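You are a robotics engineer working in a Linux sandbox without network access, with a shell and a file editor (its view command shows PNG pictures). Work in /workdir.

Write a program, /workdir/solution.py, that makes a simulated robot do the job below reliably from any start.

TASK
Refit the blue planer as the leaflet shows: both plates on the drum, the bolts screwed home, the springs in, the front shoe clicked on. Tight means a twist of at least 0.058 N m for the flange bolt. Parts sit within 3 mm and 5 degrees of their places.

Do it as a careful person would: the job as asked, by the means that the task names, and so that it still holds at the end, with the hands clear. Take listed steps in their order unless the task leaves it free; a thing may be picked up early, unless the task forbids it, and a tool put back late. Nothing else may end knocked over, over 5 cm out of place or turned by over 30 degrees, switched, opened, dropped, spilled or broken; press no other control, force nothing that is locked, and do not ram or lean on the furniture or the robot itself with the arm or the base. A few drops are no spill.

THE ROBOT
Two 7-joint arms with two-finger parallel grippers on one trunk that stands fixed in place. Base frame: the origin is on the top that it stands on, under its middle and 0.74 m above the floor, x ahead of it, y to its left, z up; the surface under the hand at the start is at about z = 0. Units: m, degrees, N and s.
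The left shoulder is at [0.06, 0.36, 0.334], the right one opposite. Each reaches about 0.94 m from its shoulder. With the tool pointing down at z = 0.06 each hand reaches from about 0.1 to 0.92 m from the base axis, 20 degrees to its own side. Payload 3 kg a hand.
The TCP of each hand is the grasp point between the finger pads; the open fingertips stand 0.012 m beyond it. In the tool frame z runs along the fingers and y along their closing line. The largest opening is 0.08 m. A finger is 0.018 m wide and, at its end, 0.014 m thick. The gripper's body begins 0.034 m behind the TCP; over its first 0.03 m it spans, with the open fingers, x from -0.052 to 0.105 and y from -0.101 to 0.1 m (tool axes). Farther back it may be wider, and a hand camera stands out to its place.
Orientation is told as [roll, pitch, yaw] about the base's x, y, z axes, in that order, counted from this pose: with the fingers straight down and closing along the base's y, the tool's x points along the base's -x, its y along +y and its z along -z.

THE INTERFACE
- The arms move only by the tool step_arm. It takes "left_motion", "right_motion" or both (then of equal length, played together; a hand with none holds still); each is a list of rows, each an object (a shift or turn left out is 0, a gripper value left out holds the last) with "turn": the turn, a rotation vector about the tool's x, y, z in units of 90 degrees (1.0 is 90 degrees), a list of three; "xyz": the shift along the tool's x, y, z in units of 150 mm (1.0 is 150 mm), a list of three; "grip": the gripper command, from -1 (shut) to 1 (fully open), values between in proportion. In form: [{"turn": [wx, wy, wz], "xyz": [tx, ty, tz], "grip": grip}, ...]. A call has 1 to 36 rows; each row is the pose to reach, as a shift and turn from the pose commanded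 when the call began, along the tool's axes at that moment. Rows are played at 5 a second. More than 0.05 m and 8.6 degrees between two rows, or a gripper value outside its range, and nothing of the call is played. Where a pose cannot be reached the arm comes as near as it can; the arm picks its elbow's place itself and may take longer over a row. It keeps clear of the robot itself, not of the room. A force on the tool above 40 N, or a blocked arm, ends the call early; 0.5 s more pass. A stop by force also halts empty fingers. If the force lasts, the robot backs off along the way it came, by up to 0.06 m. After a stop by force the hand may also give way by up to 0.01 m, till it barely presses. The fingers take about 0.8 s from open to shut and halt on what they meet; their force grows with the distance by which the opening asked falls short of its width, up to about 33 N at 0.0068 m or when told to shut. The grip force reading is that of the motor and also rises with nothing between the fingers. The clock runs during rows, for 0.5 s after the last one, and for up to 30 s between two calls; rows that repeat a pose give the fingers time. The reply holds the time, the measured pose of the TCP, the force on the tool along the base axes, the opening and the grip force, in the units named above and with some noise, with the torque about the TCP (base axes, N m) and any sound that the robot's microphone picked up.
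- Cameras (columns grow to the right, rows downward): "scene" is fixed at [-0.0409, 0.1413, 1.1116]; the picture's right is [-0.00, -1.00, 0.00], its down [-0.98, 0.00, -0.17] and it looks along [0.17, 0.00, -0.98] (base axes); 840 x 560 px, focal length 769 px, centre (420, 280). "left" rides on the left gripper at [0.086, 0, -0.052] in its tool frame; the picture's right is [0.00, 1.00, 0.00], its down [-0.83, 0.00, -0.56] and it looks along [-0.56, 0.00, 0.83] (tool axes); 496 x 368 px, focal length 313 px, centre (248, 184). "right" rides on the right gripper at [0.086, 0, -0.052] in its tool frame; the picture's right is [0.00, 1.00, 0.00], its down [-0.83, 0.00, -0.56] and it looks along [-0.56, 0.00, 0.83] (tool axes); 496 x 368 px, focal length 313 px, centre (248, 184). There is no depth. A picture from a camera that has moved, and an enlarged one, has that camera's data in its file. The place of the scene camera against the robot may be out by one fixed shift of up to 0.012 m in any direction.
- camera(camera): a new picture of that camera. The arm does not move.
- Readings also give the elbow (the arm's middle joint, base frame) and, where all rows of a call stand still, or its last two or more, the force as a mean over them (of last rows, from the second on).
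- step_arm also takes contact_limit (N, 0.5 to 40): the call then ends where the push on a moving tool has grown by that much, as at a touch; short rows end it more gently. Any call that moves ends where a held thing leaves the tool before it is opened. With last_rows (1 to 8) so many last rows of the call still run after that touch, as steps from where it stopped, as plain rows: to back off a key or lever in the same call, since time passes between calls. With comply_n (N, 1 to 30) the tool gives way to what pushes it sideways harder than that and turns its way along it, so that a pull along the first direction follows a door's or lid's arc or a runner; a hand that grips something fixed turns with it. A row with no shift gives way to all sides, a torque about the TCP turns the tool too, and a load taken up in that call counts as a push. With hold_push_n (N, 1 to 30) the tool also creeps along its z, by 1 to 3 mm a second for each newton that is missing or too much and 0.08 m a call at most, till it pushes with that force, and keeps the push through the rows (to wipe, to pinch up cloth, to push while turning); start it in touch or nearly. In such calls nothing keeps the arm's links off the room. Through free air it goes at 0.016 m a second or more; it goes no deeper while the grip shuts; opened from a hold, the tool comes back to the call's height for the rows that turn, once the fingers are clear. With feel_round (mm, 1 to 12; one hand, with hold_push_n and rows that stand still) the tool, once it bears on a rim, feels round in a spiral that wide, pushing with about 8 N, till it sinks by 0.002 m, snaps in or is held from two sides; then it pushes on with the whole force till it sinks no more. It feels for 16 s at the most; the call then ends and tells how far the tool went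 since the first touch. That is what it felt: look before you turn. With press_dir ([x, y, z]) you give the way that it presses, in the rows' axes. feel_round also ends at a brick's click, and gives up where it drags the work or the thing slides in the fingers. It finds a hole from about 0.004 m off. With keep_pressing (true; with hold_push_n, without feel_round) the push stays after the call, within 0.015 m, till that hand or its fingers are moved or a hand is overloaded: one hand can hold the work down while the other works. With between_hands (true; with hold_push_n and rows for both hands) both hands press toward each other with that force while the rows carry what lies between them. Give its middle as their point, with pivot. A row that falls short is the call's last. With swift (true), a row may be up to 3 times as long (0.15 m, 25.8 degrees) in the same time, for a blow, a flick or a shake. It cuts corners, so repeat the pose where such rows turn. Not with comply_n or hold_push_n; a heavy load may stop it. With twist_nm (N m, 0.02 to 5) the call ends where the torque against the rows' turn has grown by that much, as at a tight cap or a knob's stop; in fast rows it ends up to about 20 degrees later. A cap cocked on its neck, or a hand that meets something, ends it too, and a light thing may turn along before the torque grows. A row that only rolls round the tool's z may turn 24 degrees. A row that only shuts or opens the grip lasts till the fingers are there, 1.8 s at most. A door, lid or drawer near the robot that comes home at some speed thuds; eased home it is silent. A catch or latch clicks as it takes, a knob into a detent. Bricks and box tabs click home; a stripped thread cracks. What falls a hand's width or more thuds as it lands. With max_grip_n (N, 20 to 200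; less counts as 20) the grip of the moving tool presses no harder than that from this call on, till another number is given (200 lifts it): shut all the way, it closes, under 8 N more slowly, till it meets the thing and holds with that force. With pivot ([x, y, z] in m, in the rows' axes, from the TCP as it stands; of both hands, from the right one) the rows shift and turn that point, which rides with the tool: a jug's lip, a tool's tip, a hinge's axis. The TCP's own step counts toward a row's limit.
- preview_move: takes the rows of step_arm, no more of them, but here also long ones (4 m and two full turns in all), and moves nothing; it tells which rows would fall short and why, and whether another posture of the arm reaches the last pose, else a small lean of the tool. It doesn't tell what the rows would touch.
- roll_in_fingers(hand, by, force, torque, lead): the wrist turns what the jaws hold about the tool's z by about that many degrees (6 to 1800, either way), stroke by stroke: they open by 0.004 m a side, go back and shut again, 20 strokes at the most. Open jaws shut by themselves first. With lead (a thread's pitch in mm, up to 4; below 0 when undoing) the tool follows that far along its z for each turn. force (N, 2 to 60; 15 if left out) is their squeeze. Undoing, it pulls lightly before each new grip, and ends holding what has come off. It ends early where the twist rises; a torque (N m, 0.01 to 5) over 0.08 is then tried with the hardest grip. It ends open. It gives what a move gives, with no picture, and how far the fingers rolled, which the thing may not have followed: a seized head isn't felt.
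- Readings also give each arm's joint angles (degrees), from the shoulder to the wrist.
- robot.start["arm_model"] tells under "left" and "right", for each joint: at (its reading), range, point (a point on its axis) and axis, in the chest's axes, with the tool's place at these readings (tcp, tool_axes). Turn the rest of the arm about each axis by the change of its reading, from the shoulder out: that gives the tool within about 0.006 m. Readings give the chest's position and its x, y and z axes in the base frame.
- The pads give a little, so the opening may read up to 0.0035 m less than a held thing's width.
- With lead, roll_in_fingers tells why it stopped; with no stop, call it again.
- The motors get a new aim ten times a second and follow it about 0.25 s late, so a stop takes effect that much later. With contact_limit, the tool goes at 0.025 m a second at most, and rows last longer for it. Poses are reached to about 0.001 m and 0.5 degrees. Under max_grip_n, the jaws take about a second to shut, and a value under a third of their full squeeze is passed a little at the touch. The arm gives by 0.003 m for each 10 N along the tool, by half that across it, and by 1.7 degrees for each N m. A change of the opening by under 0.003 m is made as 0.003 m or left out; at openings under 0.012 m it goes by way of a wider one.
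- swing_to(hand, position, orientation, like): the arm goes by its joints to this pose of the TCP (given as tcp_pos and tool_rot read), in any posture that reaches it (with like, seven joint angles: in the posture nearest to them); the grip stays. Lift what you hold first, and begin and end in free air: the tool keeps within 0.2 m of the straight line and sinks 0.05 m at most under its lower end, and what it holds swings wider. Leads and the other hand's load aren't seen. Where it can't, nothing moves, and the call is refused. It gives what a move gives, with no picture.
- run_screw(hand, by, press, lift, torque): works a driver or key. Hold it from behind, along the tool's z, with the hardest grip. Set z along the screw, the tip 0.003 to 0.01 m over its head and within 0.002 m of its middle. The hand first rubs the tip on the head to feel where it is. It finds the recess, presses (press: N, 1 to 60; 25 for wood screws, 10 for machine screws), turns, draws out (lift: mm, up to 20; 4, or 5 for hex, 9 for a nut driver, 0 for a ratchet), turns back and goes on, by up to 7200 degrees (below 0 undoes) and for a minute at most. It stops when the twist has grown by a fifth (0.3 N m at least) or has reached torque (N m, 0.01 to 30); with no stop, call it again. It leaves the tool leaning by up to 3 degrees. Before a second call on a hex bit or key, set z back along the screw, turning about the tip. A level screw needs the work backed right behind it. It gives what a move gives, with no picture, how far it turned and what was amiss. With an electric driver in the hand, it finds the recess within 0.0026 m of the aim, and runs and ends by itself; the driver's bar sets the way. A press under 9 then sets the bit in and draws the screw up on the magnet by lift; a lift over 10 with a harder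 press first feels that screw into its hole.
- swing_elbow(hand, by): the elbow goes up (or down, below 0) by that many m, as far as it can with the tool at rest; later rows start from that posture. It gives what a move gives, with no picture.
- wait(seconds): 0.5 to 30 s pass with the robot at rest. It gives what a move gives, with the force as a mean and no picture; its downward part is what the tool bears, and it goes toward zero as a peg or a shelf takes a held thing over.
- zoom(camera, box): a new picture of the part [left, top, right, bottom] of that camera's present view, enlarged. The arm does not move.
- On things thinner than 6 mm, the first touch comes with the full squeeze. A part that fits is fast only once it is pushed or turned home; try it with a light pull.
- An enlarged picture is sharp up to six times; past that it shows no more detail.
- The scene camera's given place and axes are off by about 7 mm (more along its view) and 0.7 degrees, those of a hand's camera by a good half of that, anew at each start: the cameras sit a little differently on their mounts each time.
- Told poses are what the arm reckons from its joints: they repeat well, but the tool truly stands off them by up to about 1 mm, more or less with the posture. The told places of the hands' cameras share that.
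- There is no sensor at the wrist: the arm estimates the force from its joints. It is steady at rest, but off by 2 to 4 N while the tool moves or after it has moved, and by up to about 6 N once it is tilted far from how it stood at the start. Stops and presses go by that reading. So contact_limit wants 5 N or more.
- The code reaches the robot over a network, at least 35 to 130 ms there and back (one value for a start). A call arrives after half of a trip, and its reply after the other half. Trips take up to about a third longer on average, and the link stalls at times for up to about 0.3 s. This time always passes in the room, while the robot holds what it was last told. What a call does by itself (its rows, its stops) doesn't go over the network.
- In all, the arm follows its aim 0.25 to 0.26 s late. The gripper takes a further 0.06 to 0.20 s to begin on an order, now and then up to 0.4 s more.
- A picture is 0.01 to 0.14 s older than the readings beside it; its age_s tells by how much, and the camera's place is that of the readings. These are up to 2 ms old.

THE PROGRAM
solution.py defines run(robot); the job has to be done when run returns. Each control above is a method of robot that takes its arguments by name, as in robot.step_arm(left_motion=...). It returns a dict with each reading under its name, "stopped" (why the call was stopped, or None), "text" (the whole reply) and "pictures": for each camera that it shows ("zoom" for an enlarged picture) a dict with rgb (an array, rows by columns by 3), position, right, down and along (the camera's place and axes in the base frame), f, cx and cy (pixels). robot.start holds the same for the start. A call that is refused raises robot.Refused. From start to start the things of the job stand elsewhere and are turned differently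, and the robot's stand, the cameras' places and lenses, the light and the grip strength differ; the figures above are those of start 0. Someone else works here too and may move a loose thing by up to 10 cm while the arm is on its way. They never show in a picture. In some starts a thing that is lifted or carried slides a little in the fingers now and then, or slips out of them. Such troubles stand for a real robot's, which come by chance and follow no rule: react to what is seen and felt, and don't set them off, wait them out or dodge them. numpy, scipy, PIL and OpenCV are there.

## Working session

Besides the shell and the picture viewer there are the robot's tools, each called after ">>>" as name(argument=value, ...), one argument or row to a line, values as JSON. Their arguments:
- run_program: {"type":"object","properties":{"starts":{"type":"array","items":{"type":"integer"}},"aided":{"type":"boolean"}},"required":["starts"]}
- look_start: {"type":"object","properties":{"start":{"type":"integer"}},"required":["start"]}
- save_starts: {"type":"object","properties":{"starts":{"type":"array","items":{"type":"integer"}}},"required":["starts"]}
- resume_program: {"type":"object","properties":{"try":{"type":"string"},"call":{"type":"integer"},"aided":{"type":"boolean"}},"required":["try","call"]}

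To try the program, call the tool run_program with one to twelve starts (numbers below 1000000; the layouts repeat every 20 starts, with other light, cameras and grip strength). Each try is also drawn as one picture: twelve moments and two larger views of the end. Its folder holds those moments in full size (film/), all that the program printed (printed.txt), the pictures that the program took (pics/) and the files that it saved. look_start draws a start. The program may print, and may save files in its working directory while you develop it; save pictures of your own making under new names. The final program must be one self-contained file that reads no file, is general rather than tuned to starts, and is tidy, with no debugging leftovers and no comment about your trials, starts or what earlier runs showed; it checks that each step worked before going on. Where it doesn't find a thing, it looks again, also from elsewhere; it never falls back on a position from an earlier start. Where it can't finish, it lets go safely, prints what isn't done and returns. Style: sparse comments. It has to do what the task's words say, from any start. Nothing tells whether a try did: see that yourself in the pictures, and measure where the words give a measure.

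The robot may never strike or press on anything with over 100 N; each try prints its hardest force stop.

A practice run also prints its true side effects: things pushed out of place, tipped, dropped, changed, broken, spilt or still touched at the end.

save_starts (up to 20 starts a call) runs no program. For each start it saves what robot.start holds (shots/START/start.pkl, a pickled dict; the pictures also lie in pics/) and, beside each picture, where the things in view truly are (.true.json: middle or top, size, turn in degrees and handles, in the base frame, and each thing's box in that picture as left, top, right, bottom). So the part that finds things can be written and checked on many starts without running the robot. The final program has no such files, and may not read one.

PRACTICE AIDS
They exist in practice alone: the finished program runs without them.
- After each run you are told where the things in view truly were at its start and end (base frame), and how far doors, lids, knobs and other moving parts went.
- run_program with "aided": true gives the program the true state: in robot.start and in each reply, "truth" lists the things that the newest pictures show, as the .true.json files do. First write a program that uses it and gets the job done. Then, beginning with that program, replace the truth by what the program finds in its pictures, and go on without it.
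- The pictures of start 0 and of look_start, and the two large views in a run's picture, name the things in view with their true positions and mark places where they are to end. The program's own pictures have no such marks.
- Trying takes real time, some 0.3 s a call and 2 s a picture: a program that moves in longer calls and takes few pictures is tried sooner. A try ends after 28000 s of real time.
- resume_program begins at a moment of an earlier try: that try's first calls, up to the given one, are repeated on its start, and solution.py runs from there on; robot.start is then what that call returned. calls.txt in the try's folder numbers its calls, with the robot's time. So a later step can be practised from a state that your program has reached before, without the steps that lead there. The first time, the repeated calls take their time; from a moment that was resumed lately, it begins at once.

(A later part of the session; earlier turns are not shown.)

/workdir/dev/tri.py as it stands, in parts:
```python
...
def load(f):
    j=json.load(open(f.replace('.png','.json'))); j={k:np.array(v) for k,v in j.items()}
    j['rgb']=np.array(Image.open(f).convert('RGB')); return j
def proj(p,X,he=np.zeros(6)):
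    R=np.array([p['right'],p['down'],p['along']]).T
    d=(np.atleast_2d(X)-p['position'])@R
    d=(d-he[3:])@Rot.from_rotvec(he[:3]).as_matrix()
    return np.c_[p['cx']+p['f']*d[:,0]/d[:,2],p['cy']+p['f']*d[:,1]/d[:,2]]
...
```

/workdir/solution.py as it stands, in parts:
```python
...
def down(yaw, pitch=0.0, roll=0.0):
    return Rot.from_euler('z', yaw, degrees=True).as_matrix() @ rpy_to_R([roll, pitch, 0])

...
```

View /workdir/view/a.png

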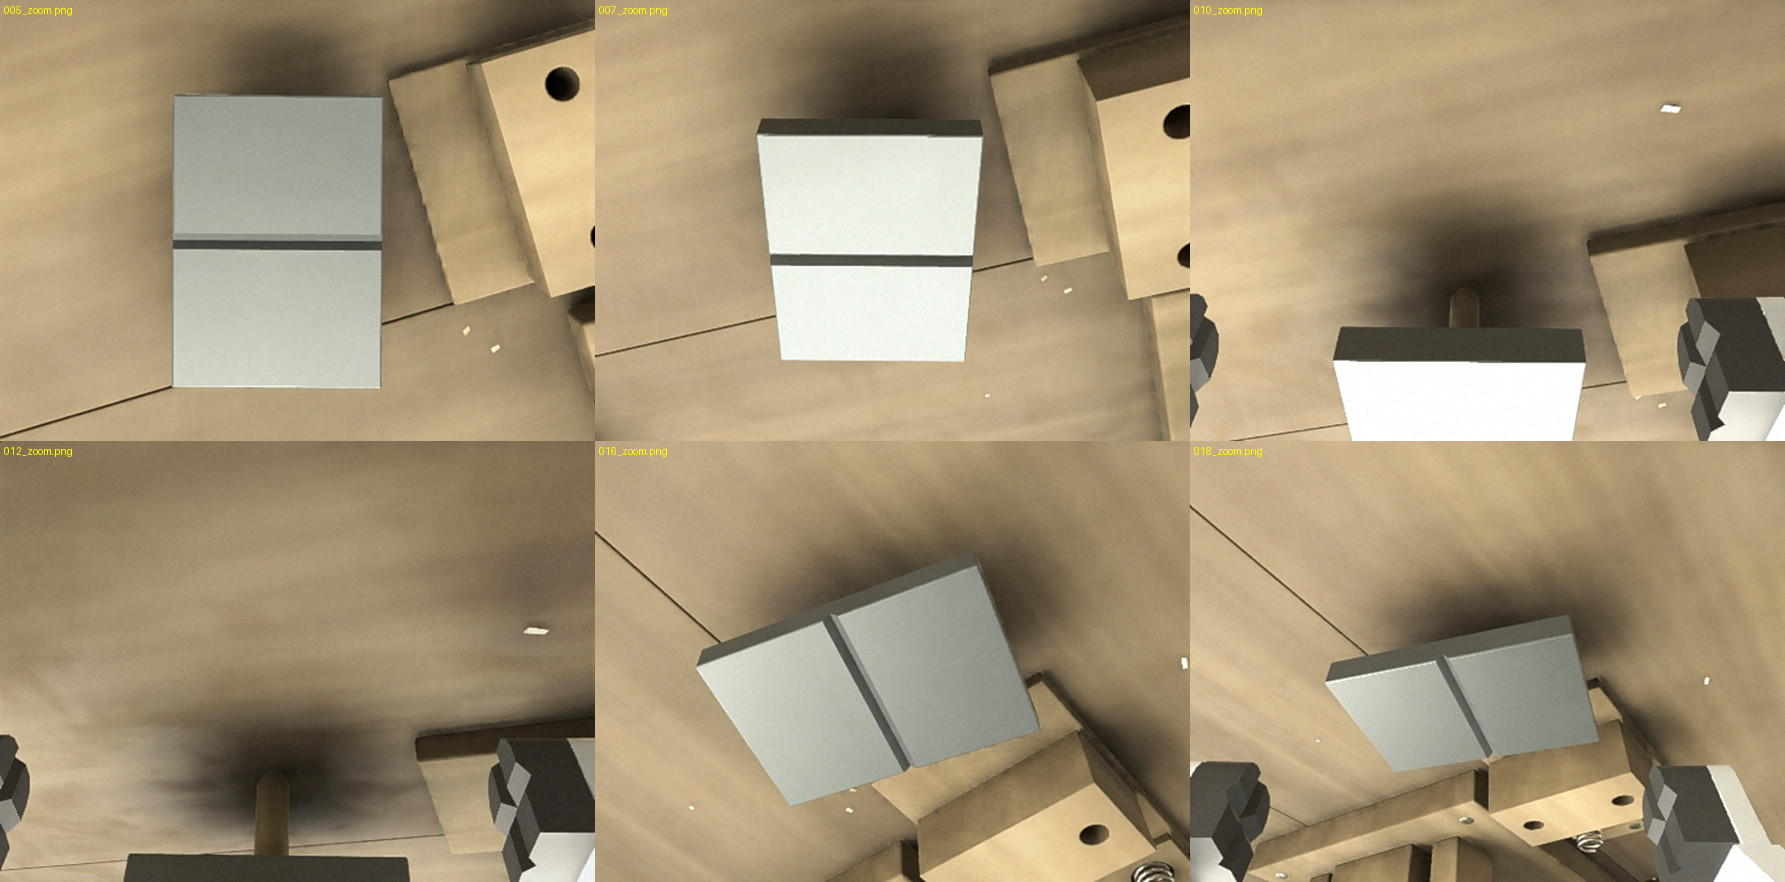

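```bash
cd /workdir
cat > dev/ortho.py <<'EOF'
import sys; sys.path.insert(0,'dev')
from tri import *
from PIL import ImageDraw
he=np.r_[np.radians([0.211,0.158,0.302]),np.array([-5.648,1.297,-2.140])/1000]
H=np.array([0.3785,-0.1395,0.152])
def ortho(f,z,xr,yr,k,he=he):
    p=load(f)
    ys,xs=np.meshgrid(np.arange(yr[1],yr[0],-1/k),np.arange(xr[1],xr[0],-1/k))
    X=np.c_[xs.ravel(),ys.ravel(),np.full(xs.size,z)]/1000+H
    uv=proj(p,X,he).reshape(xs.shape+(2,)).astype(np.float32)
    im=Image.fromarray(cv2.remap(p['rgb'],uv[...,0],uv[...,1],cv2.INTER_CUBIC)); d=ImageDraw.Draw(im)
    for y in range(-(-yr[0]//20)*20,yr[1],20):
        u=(yr[1]-y)*k; d.line([u,0,u,8],fill=(255,255,0)); d.text((u+1,8),str(y),fill=(255,255,0))
    for x in range(-(-xr[0]//20)*20,xr[1],20):
        v=(xr[1]-x)*k; d.line([0,v,8,v],fill=(255,255,0)); d.text((9,v-4),str(x),fill=(255,255,0))
    return im
if __name__=='__main__':
    import glob
    fs=sorted(glob.glob('runs/007_start9/pics/*right.png')); print(fs)
    a=ortho(fs[1],-146,(-200,120),(-160,300),2.2); b=ortho(fs[2],-146,(-200,120),(-160,300),2.2)
    im=Image.new('RGB',(a.size[0]*2,a.size[1])); im.paste(a,(0,0)); im.paste(b,(a.size[0],0)); im.save('view/a.png')
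EOF
python3 dev/ortho.py
```

```text
['runs/007_start9/pics/000_right.png', 'runs/007_start9/pics/004_right.png', 'runs/007_start9/pics/008_right.png', 'runs/007_start9/pics/012_right.png', 'runs/007_start9/pics/016_right.png', 'runs/007_start9/pics/021_right.png', 'runs/007_start9/pics/025_right.png', 'runs/007_start9/pics/029_right.png']
```

View /workdir/view/a.png

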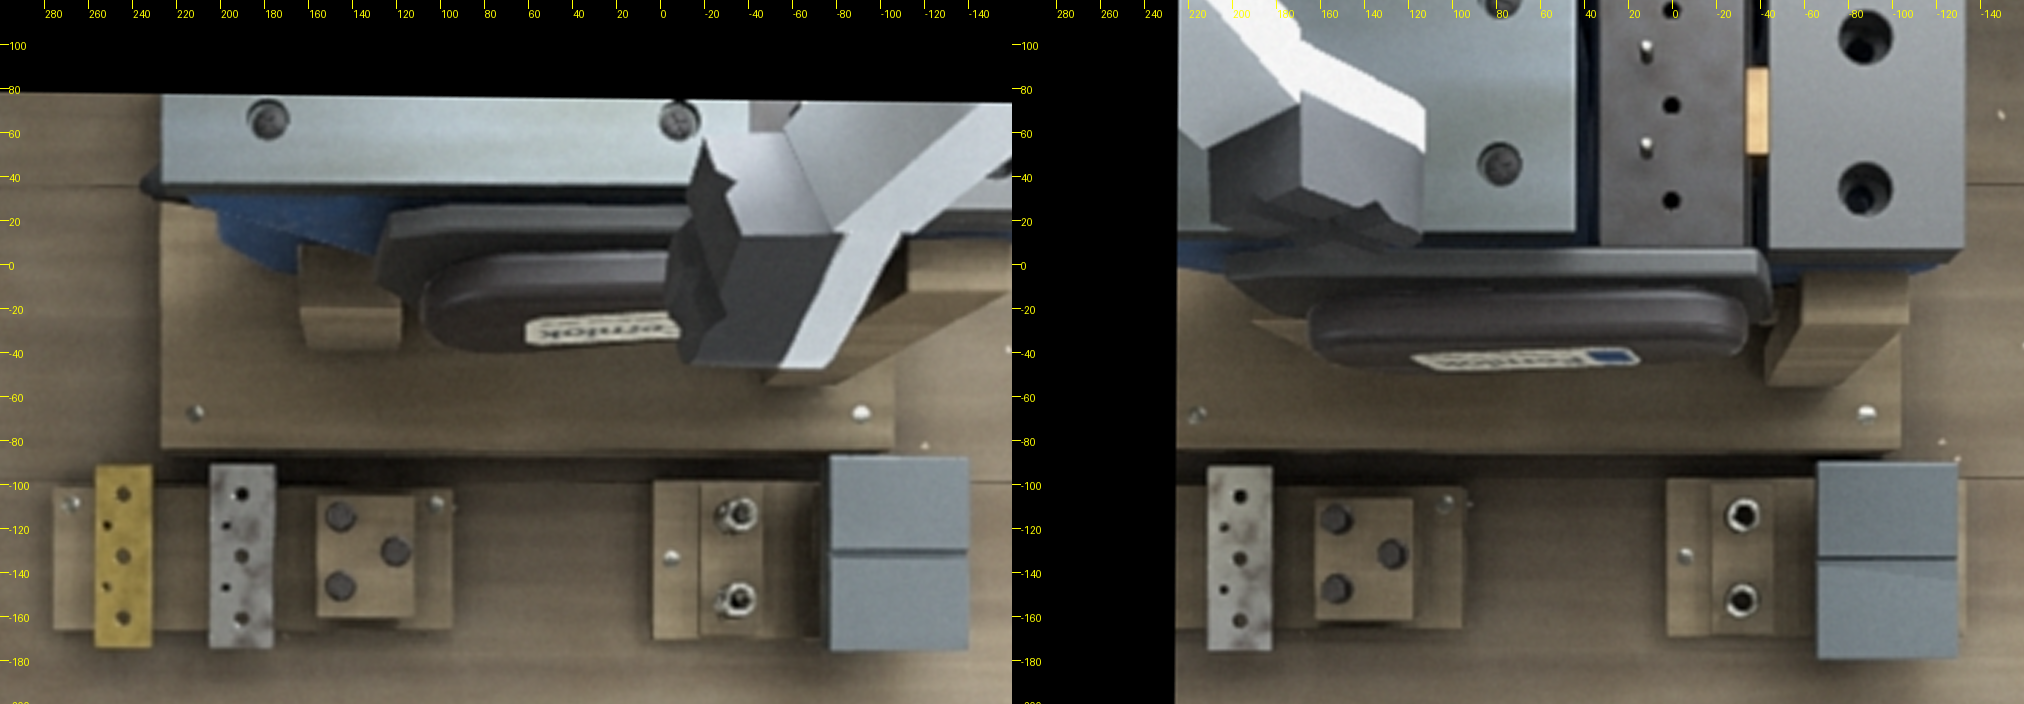

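```bash
cd /workdir; mkdir -p src; cat > src/01_math.py <<'EOF'
"""Refit the planer: two plates, three bolts, two springs and the front shoe.

Lengths are in mm, angles in degrees, poses are 4x4 matrices. The planer's frame has its origin
at the drum's middle hole, x along the row of holes and y toward the rear sole.
"""
import math
from itertools import product

import cv2
import numpy as np
from scipy.optimize import least_squares
from scipy.spatial import ConvexHull
from scipy.spatial.transform import Rotation

UP = np.array([0.0, 0.0, 1.0])


class Trouble(Exception):
    """A step did not work."""


# ---------------------------------------------------------------- poses

def twist(v):
    T = np.eye(4)
    T[:3, :3] = cv2.Rodrigues(np.radians(np.asarray(v[3:6], float)))[0]
    T[:3, 3] = v[:3]
    return T


def untwist(T):
    return np.r_[T[:3, 3], Rotation.from_matrix(T[:3, :3]).as_rotvec(degrees=True)]


def at(x=0.0, y=0.0, z=0.0):
    return twist([x, y, z, 0, 0, 0])


def rx(a):
    return twist([0, 0, 0, a, 0, 0])


def ry(a):
    return twist([0, 0, 0, 0, a, 0])


def rz(a):
    return twist([0, 0, 0, 0, 0, a])


def inv(T):
    out = np.eye(4)
    out[:3, :3] = T[:3, :3].T
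    out[:3, 3] = -T[:3, :3].T @ T[:3, 3]
    return out


def carry(T, points):
    return np.asarray(points, float) @ T[:3, :3].T + T[:3, 3]


def unit(v):
    return v / (np.linalg.norm(v, axis=-1, keepdims=True) + 1e-12)


def angle(a, b):
    return math.degrees(math.acos(np.clip(unit(a) @ unit(b), -1, 1)))


def heading(v):
    return math.degrees(math.atan2(v[1], v[0]))


def gap(A, B):
    v = untwist(inv(A) @ B)
    return np.linalg.norm(v[:3]), np.linalg.norm(v[3:])


def aligned(T, axis, direction):
    """T turned about its own origin by the least that lays one of its axes along a direction."""
    normal = np.cross(T[:3, axis], direction)
    out = twist(np.r_[0, 0, 0, unit(normal) * angle(T[:3, axis], direction)]) @ T
    out[:3, 3] = T[:3, 3]
    return out


def between(A, B, share):
    return A @ twist(untwist(inv(A) @ B) * share)


DOWN = ry(180)


# ---------------------------------------------------------------- shapes

def box(xs, ys, zs):
    return np.array(list(product(xs, ys, zs)), float)


def lathe(profile, x=0.0, y=0.0, sides=24):
    a = np.arange(sides) * 2 * np.pi / sides
    return np.vstack([np.c_[x + r * np.cos(a), y + r * np.sin(a), np.full(sides, z)] for r, z in profile])


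class Shape:
    """Convex solids and rings on their faces; hidden solids only block the view."""

    def __init__(self, solids, rings=(), hidden=(), lines=(), step=1.5):
        self.solids = [np.asarray(s, float) for s in solids]
        self.corners = np.vstack(self.solids + list(hidden))
        self.planes, rows = [], []
        for k, solid in enumerate(self.solids + list(hidden)):
            hull = ConvexHull(solid)
            self.planes.append(np.unique(hull.equations.round(5), axis=0))
            for i, j in product(range(len(hull.simplices) * (k < len(self.solids))), range(3)):
                n, m = hull.equations[i, :3], hull.equations[hull.neighbors[i, j], :3]
                if hull.neighbors[i, j] > i and n @ m < 0.9999:
                    rows += self.samples(*solid[np.delete(hull.simplices[i], j)], n, m, step)
        for a, b, normal in lines:
            rows += self.samples(np.array(a, float), np.array(b, float), normal, normal, step)
        for x, y, z, r, side in rings:
            for a in np.linspace(0, 2 * np.pi, max(20, int(12 * r / step)), endpoint=False):
                c, s = math.cos(a), math.sin(a)
                rows.append([x + r * c, y + r * s, z, -s, c, 0, 0, 0, side, 0, 0, side])
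        self.points, self.tangents, self.n, self.m = np.split(np.array(rows), 4, axis=1)
        bend = (self.n * self.m).sum(1)
        self.sharp = (bend < 0.7) | (bend > 0.9999)

    @staticmethod
    def samples(a, b, n, m, step):
        count = max(1, round(np.linalg.norm(b - a) / step))
        return [np.r_[a + (b - a) * (i + 0.5) / count, unit(b - a), n, m] for i in range(count)]

    def hides(self, points, eye, grow=-0.15):
        hit = np.zeros(len(points), bool)
        for planes in self.planes:
            room = grow - points @ planes[:, :3].T - planes[:, 3]
            rate = (eye - points) @ planes[:, :3].T
            t = room / np.where(np.abs(rate) < 1e-9, 1e-9, rate)
            enter = np.where(rate < 0, t, 0).max(1).clip(0)
            hit |= enter < np.where(rate >= 0, t, 1).min(1).clip(None, 1)
        return hit

    def outline(self, T, blockers=()):
        """Visible edge points of the shape at T; T and the blockers' poses are in the camera's frame."""
        eye = inv(T)[:3, 3]
        front = ((eye - self.points) * self.n).sum(1) > 0
        other = ((eye - self.points) * self.m).sum(1) > 0
        seen = np.flatnonzero((front != other) | (front & self.sharp))
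        seen = seen[~self.hides(self.points[seen], eye)]
        for shape, B, grow in blockers:
            seen = seen[~shape.hides(carry(inv(B) @ T, self.points[seen]), inv(B)[:3, 3], grow)]
        return seen


EOF
cat > src/03_vision.py <<'EOF'
# ---------------------------------------------------------------- model fitting

class View:
    """A hand camera's picture with the tool's pose and the opening at that moment."""

    def __init__(self, picture, hand, tool, opening):
        self.rgb, self.hand, self.tool, self.opening = picture['rgb'], hand, tool, opening
        self.f = float(picture['f'])
        self.centre = np.array([picture['cx'], picture['cy']], float) - 0.5
        self.size = np.array(self.rgb.shape[1::-1])
        self.tone = np.log(self.rgb.astype(np.float32) + 20)
        self.tensors = {}

    @property
    def camera(self):
        return self.tool @ self.hand.mount

    def project(self, points):
        return self.centre + self.f * points[..., :2] / points[..., 2:].clip(1)

    def pixels(self, points):
        return self.project(carry(inv(self.camera), points))

    def inside(self, uv, margin=3):
        return ((uv > margin) & (uv < self.size - 1 - margin)).all(-1)

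    def on_level(self, uv, z):
        ray = self.camera[:3, :3] @ np.r_[(uv - self.centre) / self.f, 1]
        return self.camera[:3, 3] + ray * (z - self.camera[2, 3]) / ray[2]

    def tensor(self, blur):
        if blur not in self.tensors:
            self.tensors[blur] = gradient_tensor(self.tone, blur)
        return self.tensors[blur]

    def fingers(self, grow=0.6):
        T = inv(self.hand.mount)
        return [(FINGERS[s], T @ at(y=s * self.opening / 2), grow) for s in (-1, 1)]

    def strength(self, uv, normal, offsets, blur):
        """How strongly the picture changes across, and not along, each edge at these offsets."""
        grid = (uv[:, None] + offsets[None, :, None] * normal[:, None]).astype(np.float32)
        J = cv2.remap(self.tensor(blur), grid[..., 0], grid[..., 1], cv2.INTER_LINEAR)
        c, s = normal[:, :1], normal[:, 1:]
        across = c * c * J[..., 0] + 2 * c * s * J[..., 1] + s * s * J[..., 2]
        return np.sqrt((across - 2.5 * (J[..., 0] + J[..., 2] - across)).clip(0))

    def edges(self, shape, T, blockers):
        seen = shape.outline(T, blockers)
        points = carry(T, shape.points[seen])
        uv = self.project(points)
        along = self.project(points + 0.1 * shape.tangents[seen] @ T[:3, :3].T) - uv
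        keep = self.inside(uv) & (points[:, 2] > 20)
        keep &= np.linalg.norm(along, axis=1) > 0.025 * self.f / points[:, 2].clip(1)
        return seen[keep], uv[keep], unit(along[keep])[:, ::-1] * [1, -1], points[keep, 2]

    def match(self, shape, T, blockers, span):
        """For each visible model point the likeliest edge within span mm."""
        seen, uv, normal, depth = self.edges(shape, T, blockers)
        if len(seen) < 6:
            return None
        reach = max(2.0, span * self.f / np.median(depth))
        step = max(0.5, reach / 24)
        offsets = np.arange(-math.ceil(reach / step) - 1, math.ceil(reach / step) + 2) * step
        g = self.strength(uv, normal, offsets, 0.9 if reach < 12 else 1.6)
        mid = g[:, 1:-1]
        worth = mid ** 2 / (mid ** 2 + 0.08 ** 2) * (mid >= g[:, :-2]) * (mid > g[:, 2:])
        best = (worth * np.exp(-1.2 * (offsets[1:-1] / reach) ** 2)).argmax(1)
        row = np.arange(len(best))
        a, b, c = g[row, best], g[row, best + 1], g[row, best + 2]
        shift = offsets[best + 1] + step * (0.5 * (a - c) / np.minimum(a - 2 * b + c, -1e-9)).clip(-1, 1)
        return shape.points[seen], uv + shift[:, None] * normal, normal, worth[row, best], reach

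    def support(self, shape, T, blockers=(), slack=1.2):
        """The share of the visible outline that lies on an edge."""
        seen, uv, normal, _ = self.edges(shape, T, blockers)
        if len(seen) < 6:
            return 0.0
        g = self.strength(uv, normal, np.linspace(-slack, slack, 5), 0.9).max(1)
        return float((g ** 2 / (g ** 2 + 0.08 ** 2)).mean())


def gradient_tensor(tone, blur):
    soft = cv2.GaussianBlur(tone, (0, 0), blur)
    gx, gy = (cv2.Sobel(soft, cv2.CV_32F, i, 1 - i, scale=blur / 4) for i in (1, 0))
    return np.dstack([(gx * gx).sum(2), (gx * gy).sum(2), (gy * gy).sum(2)])


def refine(terms, sigma, spans, x=None):
    """Fit parameters to edges. A term is (view, shape, parameters -> pose in the camera, blockers)."""
    sigma = np.asarray(sigma, float)
    x = np.zeros(len(sigma)) if x is None else np.array(x, float)
    for span in spans:
        found = [(view, place, view.match(shape, place(x), blockers, span))
                 for view, shape, place, blockers in terms]
        found = [f for f in found if f[2] is not None]

        def misses(x):
            return [((view.project(carry(place(x), m[0])) - m[1]) * m[2]).sum(1) for view, place, m in found]

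        for _ in range(3 if found else 0):
            now = misses(x)
            weight = np.concatenate([m[3] / (1 + (r / max(0.6, m[4] / 5)) ** 2) / max(1.0, m[4] / 4) ** 2
                                     * min(1.0, 120 / len(r)) for r, (_, _, m) in zip(now, found)])
            now = np.concatenate(now)
            J = np.array([np.concatenate(misses(x + d)) - now for d in np.eye(len(x)) * 1e-3]).T * 1e3
            x -= np.linalg.solve(J.T @ (J * weight[:, None]) + np.diag(sigma ** -2.0),
                                 J.T @ (weight * now) + x / sigma ** 2)
    return x


def blockers_in(view, others):
    return view.fingers() + [(shape, inv(view.camera) @ T, grow) for shape, T, grow in others]


def fit(shape, T, views, sigma, spans, others=()):
    """The pose near T whose edges agree best with the views, and how well they do."""
    terms = []
    for k, view in enumerate(views):
        def place(x, k=k, C=inv(view.camera)):
            return at(*x[4 + 2 * k:6 + 2 * k] if k else ()) @ C @ T @ twist(x)
        terms.append((view, shape, place, blockers_in(view, others)))
    x = refine(terms, list(sigma) + [0.05] * (2 * len(views) - 2), spans)
    return T @ twist(x), float(np.mean([v.support(shape, place(x), b) for v, _, place, b in terms]))


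EOF
cat > src/02_models.py <<'EOF'
# ---------------------------------------------------------------- what the things look like

BENCH = -152.0
HOLES = (-27.0, 0.0, 27.0)
POCKETS = ((-22.0, -56.0), (22.0, -56.0))
FRONT, SOLE = -5.0, 13.0

PLANER = Shape(
    [box((-38.7, 38.7), (-84.4, -28.0), (-12, FRONT)), box((-12, 12), (-27.7, -21.7), (-12, -3.3)),
     box((-40, 40), (26.3, 206), (5, SOLE))],
    [(x, 0, 0, 2.9, 1) for x in HOLES] + [(x, y, FRONT, 7.6, 1) for x, y in POCKETS]
    + [(x, y, SOLE, 6.0, 1) for x in (-22.5, 22.5) for y in (46, 176)],
    [box((-40, 40), (-20, 20), (-30, 0)), box((-50, -41), (-27, 130), (-60, 4)),
     box((41, 50), (-27, 40), (-60, 4))], step=2.5)


def finger(side):
    mirror = np.array([1, side, 1])
    tip = [(x, y, z) for x, z in ((8.7, -5.5), (8.7, 8.5), (7.5, 11), (5, 12)) for y in (0, 14.4)]
    tip = np.array(tip + [(-x, y, z) for x, y, z in tip]) * mirror
    stem = np.vstack([box((-9, 9), (8, 16), (-5.5,)), box((-11, 11), (4, 27), (-36,))]) * mirror
    lines = [((8.7, 0, -5.5), (8.7, 9, -5.5), (1, 0, 0)), ((8.7, 9.9, -4.5), (8.7, 9.6, 7), (1, 0, 0))]
    return Shape([tip], hidden=[stem], lines=[(np.array(a) * mirror, np.array(b) * mirror, n) for a, b, n in lines],
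                 step=0.6)


FINGERS = {side: finger(side) for side in (-1, 1)}
MOUNT = at(86.4, 0, -52.1) @ ry(-34.25) @ rz(90)


EOF
cat > src/04_kinematics.py <<'EOF'
# ---------------------------------------------------------------- arm model

class Linkage:
    """Kinematics of one arm, and balls that enclose its links."""

    def __init__(self, start, side):
        model = start['arm_model'][side]
        chest = np.eye(4)
        chest[:3, :3], chest[:3, 3] = np.array(start['chest axes']).T, np.array(start['chest position']) * 1000
        self.side = 1 if side == 'left' else -1
        self.zero, self.range = np.array(model['at'], float), np.array(model['range'], float)
        self.points = carry(chest, np.array(model['point']) * 1000)
        self.axes = unit(np.array(model['axis']) @ chest[:3, :3].T)
        self.tool = np.eye(4)
        self.tool[:3, :3] = Rotation.from_matrix(np.array(model['tool_axes']).T).as_matrix()
        self.tool[:3, 3] = np.array(model['tcp']) * 1000
        self.tool = chest @ self.tool

    def frames(self, q):
        T, points, axes = np.eye(4), np.empty((7, 3)), np.empty((7, 3))
        for i, (point, axis, turn) in enumerate(zip(self.points, self.axes, q - self.zero)):
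            points[i], axes[i] = T[:3, :3] @ point + T[:3, 3], T[:3, :3] @ axis
            step = np.eye(4)
            step[:3, :3] = cv2.Rodrigues(axis * math.radians(turn))[0]
            step[:3, 3] = point - step[:3, :3] @ point
            T = T @ step
        return points, axes, T @ self.tool

    def solve(self, goal, q, rounds=40):
        """Joint angles near q that reach the goal, or None."""
        q = np.array(q, float)
        for _ in range(rounds):
            points, axes, T = self.frames(q)
            error = np.r_[(goal[:3, 3] - T[:3, 3]) / 400, cv2.Rodrigues(goal[:3, :3] @ T[:3, :3].T)[0].ravel()]
            size = np.linalg.norm(error)
            if size < 1e-3:
                return q
            J = np.vstack([np.cross(axes, T[:3, 3] - points).T / 400, axes.T])
            q += np.degrees(J.T @ np.linalg.solve(J @ J.T + 1e-3 * np.eye(6), error * min(1, 0.4 / size)))
            q = q.clip(self.range[:, 0], self.range[:, 1])
        return None

    def postures(self, goal):
        """Postures with the elbow up or swung a little that reach the goal."""
        wrist = goal[:3, 3] - 207 * goal[:3, 2] - self.points[1]
        for swing in (0, 25, -25, 55, -55):
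            q = np.array([-self.side * heading(wrist) - swing, 10, swing, 125, 0, 50, 0])
            _, axes, T = self.frames(q)
            roll = untwist(inv(T) @ aligned(goal, 2, T[:3, 2]))[5] * (axes[6] @ T[:3, 2])
            middle = self.range[6].mean()
            q[6] = np.clip((roll - middle + 180) % 360 - 180 + middle, *self.range[6])
            q = self.solve(goal, q)
            if q is not None:
                yield q

    def slack(self, q):
        return np.minimum(q - self.range[:, 0], self.range[:, 1] - q).min()

    def balls(self, q):
        """Rows of x, y, z, radius: first the column and the upper arm, then from FOREARM on the rest."""
        p, a, T = self.frames(q)
        foot = p[1] * [1, 1, 0]
        upper, fore, z = unit(p[2] - p[1]), a[4] * -self.side, T[:3, 2]
        knob = unit(T[:3, 0] + self.side * T[:3, 1])
        rows = [(foot + [x, 0, h], r) for x, h, r in ((0, 20, 78), (-70, 40, 92), (0, 100, 66), (0, 170, 60))]
        rows += [(foot + 245 * UP - 40 * a[1], 62), (p[1] + 68 * a[1], 64), (p[1] - 68 * a[1], 64)]
        rows += [(p[1] + 80 * upper + 40 * a[1], 62), (p[1] + 160 * upper, 60), (p[1] + 230 * upper, 60)]
        rows += [(p[3] + 50 * a[3], 62), (p[3] - 50 * a[3], 62)]
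        rows += [(p[4] - t * fore - s * a[5], r) for t, s, r in (
            (320, 0, 62), (260, 0, 60), (200, 10, 58), (145, 55, 48), (95, 78, 44), (45, 84, 46), (0, 82, 52),
            (0, 40, 52), (0, 0, 52))]
        rows += [(p[6] - t * z, 49) for t in (145, 110, 75, 40)] + [(p[6] - 22 * z + 55 * knob, 30)]
        return np.array([np.r_[c, r] for c, r in rows])


FOREARM = 12

EOF
cat > dev/build.sh <<'EOF'
#!/bin/bash
# build.sh [extra files...] : concatenates src/*.py (+ extras) into solution.py ; lib.py = src only
cd /workdir; cat src/*.py > dev/lib.py; cat src/*.py "$@" > solution.py
EOF
chmod +x dev/build.sh; dev/build.sh
cat > dev/t_arm.py <<'EOF'
import sys; sys.path.insert(0,'dev')
from lib import *
import pickle, glob, tri, time
from PIL import Image
ims=[]
for st,idx in ((9,(0,3)),(8,(2,6))):
    start=pickle.load(open(f'shots/{st}/start.pkl','rb'))
    log=pickle.load(open(f'runs/007_start{st}/log.pkl','rb'))
    fs=sorted(glob.glob(f'runs/007_start{st}/pics/*scene.png'))[1:]
    for i in idx:
        p=tri.load(fs[i]); im=p['rgb'].copy(); r=log[4*i]
        for side in ('left','right'):
            K=Linkage(start,side); q=np.array(r[side+'_joint angles'])
            T=K.frames(q)[2]; t=time.time(); print(side,T[:3,3].round(1),r[side+'_tcp_pos'],[x.round() for x in K.postures(T)][:2],q,time.time()-t)
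            for b in K.balls(q):
                d=(b[:3]/1000-p['position'])@p['along']
                if d>0.1:
                    uv=tri.proj(p,b[:3]/1000)[0]; cv2.circle(im,(int(uv[0]),int(uv[1])),int(p['f']*b[3]/1000/d),(255,0,0),1)
        for z,rr in ((20,50),(60,40),(100,30),(300,17),(500,17)):
            d=(np.array([0,0,z])/1000-p['position'])@p['along'];uv=tri.proj(p,np.array([0,0,z])/1000)[0]; cv2.circle(im,(int(uv[0]),int(uv[1])),int(p['f']*rr/1000/d),(0,255,0),1)
        for c in box((-95,65),(-24,24),(100,)):
            uv=tri.proj(p,c/1000)[0]; cv2.circle(im,(int(uv[0]),int(uv[1])),3,(255,255,0),-1)
        ims.append(im)
Image.fromarray(np.vstack([np.hstack(ims[:2]),np.hstack(ims[2:])])).save('view/a.png')
EOF
python3 dev/t_arm.py
```

```text
left [ 99.2 850.1 499.6] [0.0995, 0.8501, 0.4999] [array([-85., -12.,   0., 107.,   0.,  85.,   5.]), array([-115.,  -14.,   25.,  107.,    6.,   85.,   -0.])] [-84.2 -12.1  -1.1 107.4  -0.2  84.9   4.8] 0.007215023040771484
right [ 2.497e+02 -2.000e-01  3.296e+02] [0.2499, 0.0001, 0.3297] [array([ 47., -11.,   3., 132.,  26.,  84.,  42.]), array([ 20., -13.,  28., 131.,  30.,  87.,  38.])] [ 30.8 -11.9  18.3 131.3  28.4  85.4  39.3] 0.0063018798828125
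left [100.  850.  499.6] [0.1002, 0.85, 0.4998] [array([-85., -12.,   0., 107.,   0.,  85.,   5.]), array([-114.,  -14.,   25.,  107.,    6.,   85.,   -0.])] [-84.1 -12.1  -1.1 107.4  -0.2  84.9   4.8] 0.00634002685546875
right [199.8  50.5 250. ] [0.1998, 0.0503, 0.2497] [array([ 71., -13.,   0., 146.,   0.,  47.,  71.]), array([ 45., -14.,  26., 146.,   9.,  47.,  65.])] [ 21.8 -19.6  49.4 145.7  20.   49.   56.3] 0.005207538604736328
left [ 99.9 850.1 499.9] [0.0996, 0.8502, 0.4999] [array([-85., -12.,   0., 108.,   0.,  85.,   5.]), array([-115.,  -14.,   25.,  107.,    6.,   85.,   -0.])] [-83.6 -12.2  -1.6 107.5  -0.2  84.7   5. ] 0.006550788879394531
right [299.6 100.2 279. ] [0.2997, 0.1007, 0.2796] [array([ 62.,   4.,   0., 120.,   0.,  66.,   2.]), array([ 38.,   4.,  25., 120.,  -2.,  67.,   4.])] [ 59.7   4.    2.8 119.8   0.   66.5   2.5] 0.004298686981201172
left [ 99.9 849.9 499. ] [0.1, 0.8498, 0.4998] [array([-85., -12.,   0., 108.,   0.,  85.,   5.]), array([-115.,  -14.,   25.,  108.,    6.,   85.,   -0.])] [-83.6 -12.2  -1.6 107.6  -0.2  84.7   5.1] 0.006487131118774414
right [ 300.1 -200.2  299.4] [0.2999, -0.2002, 0.3] [array([ 34., -48.,   0., 165.,   0.,  63., -57.]), array([ 11., -51.,  22., 164.,  19.,  66., -73.])] [ 30.9 -47.9   2.7 164.8   2.4  63.2 -58.4] 0.006492137908935547
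```

View /workdir/view/a.png

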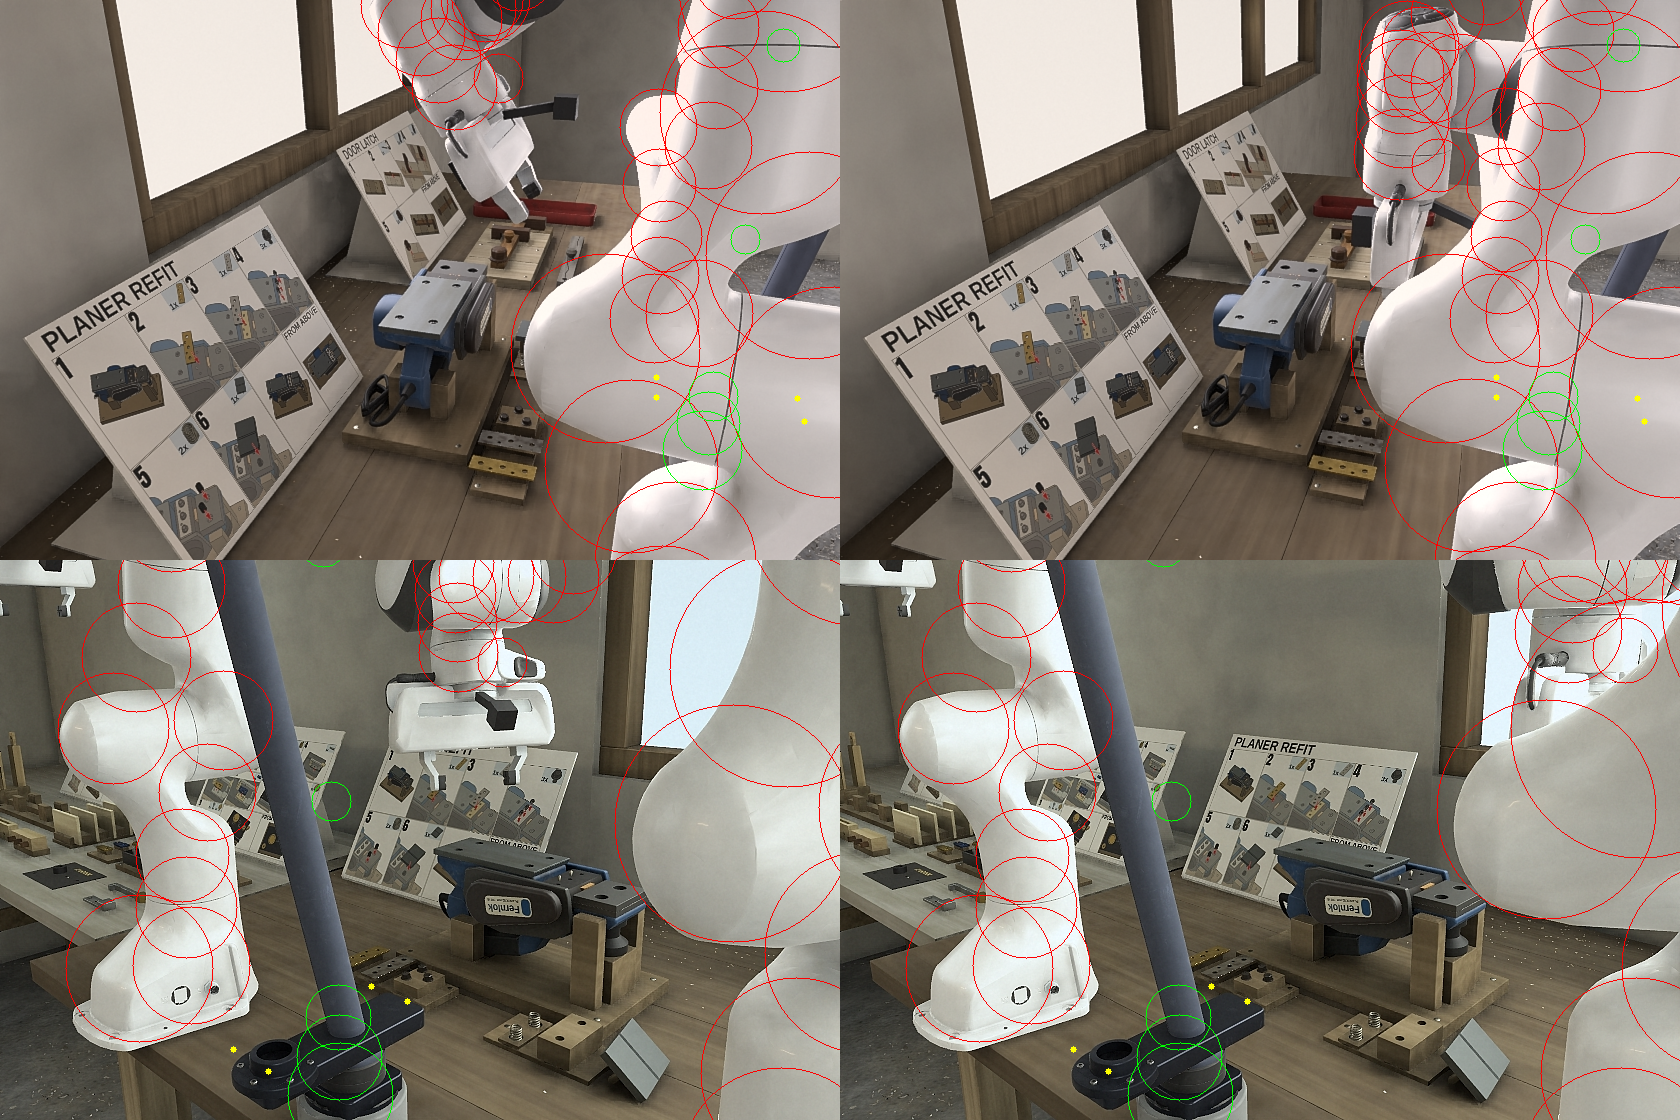

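```bash
cd /workdir
python3 - <<'EOF'
import sys; sys.path.insert(0,'/workdir/dev')
from tri import *
a=load('/workdir/shots/11/pics/000_scene.png'); b=load('/workdir/shots/8/pics/000_scene.png'); c=load('/workdir/shots/3/pics/000_scene.png')
for n,obs in {'bracket L':((a,(398,413)),(b,(398,435)),(c,(1231-840,1006-560))),'bracket R':((a,(436,413)),(b,(424,447)),(c,(1256-840,1020-560)))}.items():
    s=least_squares(lambda x:np.concatenate([proj(p,x)[0]-u for p,u in obs]),[0.05,0,0.1]); print(n,s.x.round(3),s.fun.round())
EOF
cat > src/05_hand.py <<'EOF'
# ---------------------------------------------------------------- one arm and its camera

def told_tool(reply, side):
    T = np.eye(4)
    T[:3, :3] = Rotation.from_euler('xyz', reply[side + '_tool_rot'], degrees=True).as_matrix() @ DOWN[:3, :3]
    T[:3, 3] = np.array(reply[side + '_tcp_pos']) * 1000
    return T


def told_camera(picture):
    T = np.eye(4)
    T[:3, :3] = Rotation.from_matrix(np.array([picture[k] for k in ('right', 'down', 'along')]).T).as_matrix()
    T[:3, 3] = np.array(picture['position']) * 1000
    return T


class Hand:
    def __init__(self, robot, side):
        self.robot, self.side = robot, side
        self.linkage = Linkage(robot.start, side)
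        picture = robot.start['pictures'][side]
        self.f, self.frame = picture['f'], np.array(picture['rgb'].shape[1::-1], float)
        self.mount, self.calibrated = MOUNT, False
        self.read(robot.start)
        self.aim = self.tool

    def read(self, reply):
        side = self.side
        self.tool, self.q = told_tool(reply, side), np.array(reply[side + '_joint angles'], float)
        self.opening, self.squeeze = reply[side + '_opening'] * 1000, reply[side + '_grip_force']
        self.force = np.array(reply.get(side + '_mean force', reply[side + '_ft_force']), float)
        self.stopped, self.text = reply['stopped'], reply['text']

    def row(self, goal, opening=None):
        v = untwist(inv(self.aim) @ goal)
        row = {'xyz': (v[:3] / 150).tolist(), 'turn': (v[3:] / 90).tolist()}
        if opening is not None:
            row['grip'] = float(np.clip(opening / 40 - 1, -1, 1))
        return row

    def play(self, path, opening=None, **options):
        """Run through the poses; True unless the call was stopped."""
        for i in range(0, len(path), 36):
            part = path[i:i + 36]
            self.read(self.robot.step_arm(**{self.side + '_motion': [self.row(T, opening) for T in part]}, **options))
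            self.aim = self.tool if self.stopped or 'hold_push_n' in options else part[-1]
            if self.stopped:
                return False
        return True

    def line(self, goal, speed):
        length, turn = gap(self.aim, goal)
        count = max(1, math.ceil(length / speed * 5), math.ceil(turn / 7.5))
        return [between(self.aim, goal, (i + 1) / count) for i in range(count)]

    def move(self, goal, speed=150, opening=None):
        """Straight through free air, made good once if the arm ends off the goal."""
        for _ in range(2):
            if not self.play(self.line(goal, speed) + [goal], opening):
                raise Trouble(f'the {self.side} arm was stopped: {self.stopped}')
            length, turn = gap(self.tool, goal)
            if length < 1.5 and turn < 0.8:
                return
            self.aim = self.tool
        if length > 4 or turn > 2:
            raise Trouble(f'the {self.side} arm fell short')

    def feel(self, goal, limit=6, speed=12):
        """Slowly toward the goal; True if something was touched on the way."""
        return not self.play(self.line(goal, speed) + [goal], contact_limit=limit)

    def grip(self, opening, force=200):
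        self.play([self.aim] * 2, opening, max_grip_n=force)
        return self.opening

    def swing(self, goal, q):
        turn = Rotation.from_matrix(goal[:3, :3] @ DOWN[:3, :3].T).as_euler('xyz', degrees=True)
        self.read(self.robot.swing_to(hand=self.side, position=(goal[:3, 3] / 1000).tolist(),
                                      orientation=turn.tolist(), like=q.tolist()))
        self.aim = self.tool
        if self.stopped:
            raise Trouble(f'the {self.side} arm was stopped: {self.stopped}')
        self.move(goal)

    def look(self, points=None, margin=0.0):
        """A picture, enlarged to the given points of the base frame and a margin round them."""
        if points is None:
            picture = self.robot.camera(camera=self.side)['pictures'][self.side]
        else:
            seen = carry(inv(self.tool @ self.mount), np.atleast_2d(points))
            depth = seen[:, 2:].clip(30)
            uv = self.frame / 2 + self.f * seen[:, :2] / depth
            low, high = (uv - margin * self.f / depth).min(0), (uv + margin * self.f / depth).max(0)
            half = self.frame / 2 * np.clip(((high - low) / self.frame).max(), 1 / 6, 1)
            middle = np.clip((low + high) / 2, half, self.frame - half)
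            window = np.r_[middle - half, middle + half].round().astype(int).tolist()
            picture = self.robot.zoom(camera=self.side, box=window)['pictures']['zoom']
        return View(picture, self, told_camera(picture) @ inv(MOUNT), self.opening)


def facing(target, distance, yaw, pitch=34.25):
    """The tool's pose whose camera looks at the target; the default pitch looks straight down."""
    turn = rz(yaw) @ ry(pitch) @ DOWN @ MOUNT
    turn[:3, 3] = target - distance * turn[:3, 2]
    return turn @ inv(MOUNT)


EOF
cat > dev/rec.py <<'EOF'
import pickle as _pk, time as _time
_VIEWS = []
_look = Hand.look
def _rec_look(self, *a, **k):
    import sys
    v = _look(self, *a, **k)
    f = sys._getframe(1)
    _VIEWS.append(dict(side=self.side, tool=v.tool, opening=v.opening, mount=self.mount, tag=f.f_code.co_name, q=self.q, truth=_TRUTH[0]))
    _pk.dump(_VIEWS, open('views.pkl', 'wb'))
    return v
Hand.look = _rec_look
_TRUTH = [None]
_read = Hand.read
def _rec_read(self, reply):
    _read(self, reply)
    if reply.get('truth'): _TRUTH[0] = reply['truth']
Hand.read = _rec_read
np.set_printoptions(precision=2, suppress=True, linewidth=160)
EOF
cat > dev/off.py <<'EOF'
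import sys; sys.path.insert(0,'/workdir/dev')
from lib import *
import lib, pickle, glob, json, time, os
from PIL import Image, ImageDraw
np.set_printoptions(precision=2, suppress=True, linewidth=160)
class FakeHand:
    def __init__(s, side): s.side, s.mount = side, MOUNT
def load_run(d, shared=True):
    meta = pickle.load(open(d + '/views.pkl', 'rb'))
    fs = [f for f in sorted(glob.glob(d + '/pics/*.png')) if not os.path.basename(f).startswith('000_') and 'scene' not in f]
    hands = {s: FakeHand(s) for s in ('left', 'right')}
    out = []
    for m, f in zip(meta, fs):
        pic = json.load(open(f[:-4] + '.json')); pic['rgb'] = np.array(Image.open(f).convert('RGB'))
        h = hands[m['side']] if shared else FakeHand(m['side'])
        if not shared: h.mount = m['mount']
        v = View(pic, h, m['tool'], m['opening']); v.tag, v.file, v.meta = m['tag'], f, m
        out.append(v)
    return out
def draw(v, items, k=1, text=None):
    im = cv2.resize(v.rgb, None, fx=k, fy=k, interpolation=cv2.INTER_CUBIC)
    for shape, T, col in items:
        _, uv, _, _ = v.edges(shape, inv(v.camera) @ T, v.fingers() if shape not in getattr(lib,'PADS',{}).values() else [])
        for u in (uv + 0.5) * k - 0.5: cv2.circle(im, (int(round(u[0])), int(round(u[1]))), 0 if k < 2 else 1, col, -1)
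    if text: cv2.putText(im, text, (4, 14), 0, 0.45, (255, 255, 0), 1)
    return im
def sheet(ims, cols, out='/workdir/view/a.png', scale=1.0):
    ims = [cv2.resize(i, None, fx=scale, fy=scale, interpolation=cv2.INTER_AREA) if scale != 1 else i for i in ims]
    h, w = max(i.shape[0] for i in ims), max(i.shape[1] for i in ims)
    S = np.zeros((h * -(-len(ims) // cols), w * cols, 3), np.uint8)
    for j, i in enumerate(ims): S[j // cols * h:j // cols * h + i.shape[0], j % cols * w:j % cols * w + i.shape[1]] = i
    Image.fromarray(S).save(out)
EOF
cat > dev/g1.py <<'EOF'
def run(robot):
    L, R = Hand(robot, 'left'), Hand(robot, 'right')
    def go(h, T):
        for q in h.linkage.postures(T):
            try:
                h.swing(T, q); return True
            except (robot.Refused, Trouble) as e: print('fail', T[:3,3], e)
    def park(h):
        s = h.linkage.side
        go(h, at(100, 850*s, 500) @ rz(90*s) @ DOWN)
    truth = {}
    for t in robot.start['truth']: truth.setdefault(t['name'], []).append(t)
    S = np.array(truth['setting plate'][0]['centre'])*1000
    H = np.array([S[0]+135, S[1]-239.5, 152])
    def calib(h):
        for s in (-1,1): h.look(carry(h.tool @ at(y=40*s), FINGERS[s].solids[0]), 7)
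        feat = H + box((-45,45),(-90,60),(0,))
        for yaw, pitch, d in ((0,34,190),(0,0,170),(-80*h.linkage.side,10,190)):
            go(h, facing(H+[0,-20,0], d, yaw, pitch)); h.look(feat, 3)
    park(L)
    go(R, facing(np.array([300,30,0]), 550, 0)); R.look()
    calib(R)
    go(R, facing(H+[-135,170,-152], 350, 0))
    for dy in (170, -40, -240):
        T = facing(H+[-135,dy,-152], 350, 0)
        try: R.move(T)
        except Trouble as e: print(e)
        R.look(H+[-135,dy,-152], 100)
    go(R, facing(np.array([300,-100,0]), 450, 0))
    park(R)
    go(L, facing(np.array([300,30,0]), 550, 0))
    calib(L)
EOF
dev/build.sh dev/rec.py dev/g1.py
```

```text
bracket L [0.087 0.024 0.081] [  0.   3. -10.   0.  11.  -0.]
bracket R [ 0.082 -0.02   0.086] [-3.  7. -7. -0. 11. -0.]
```

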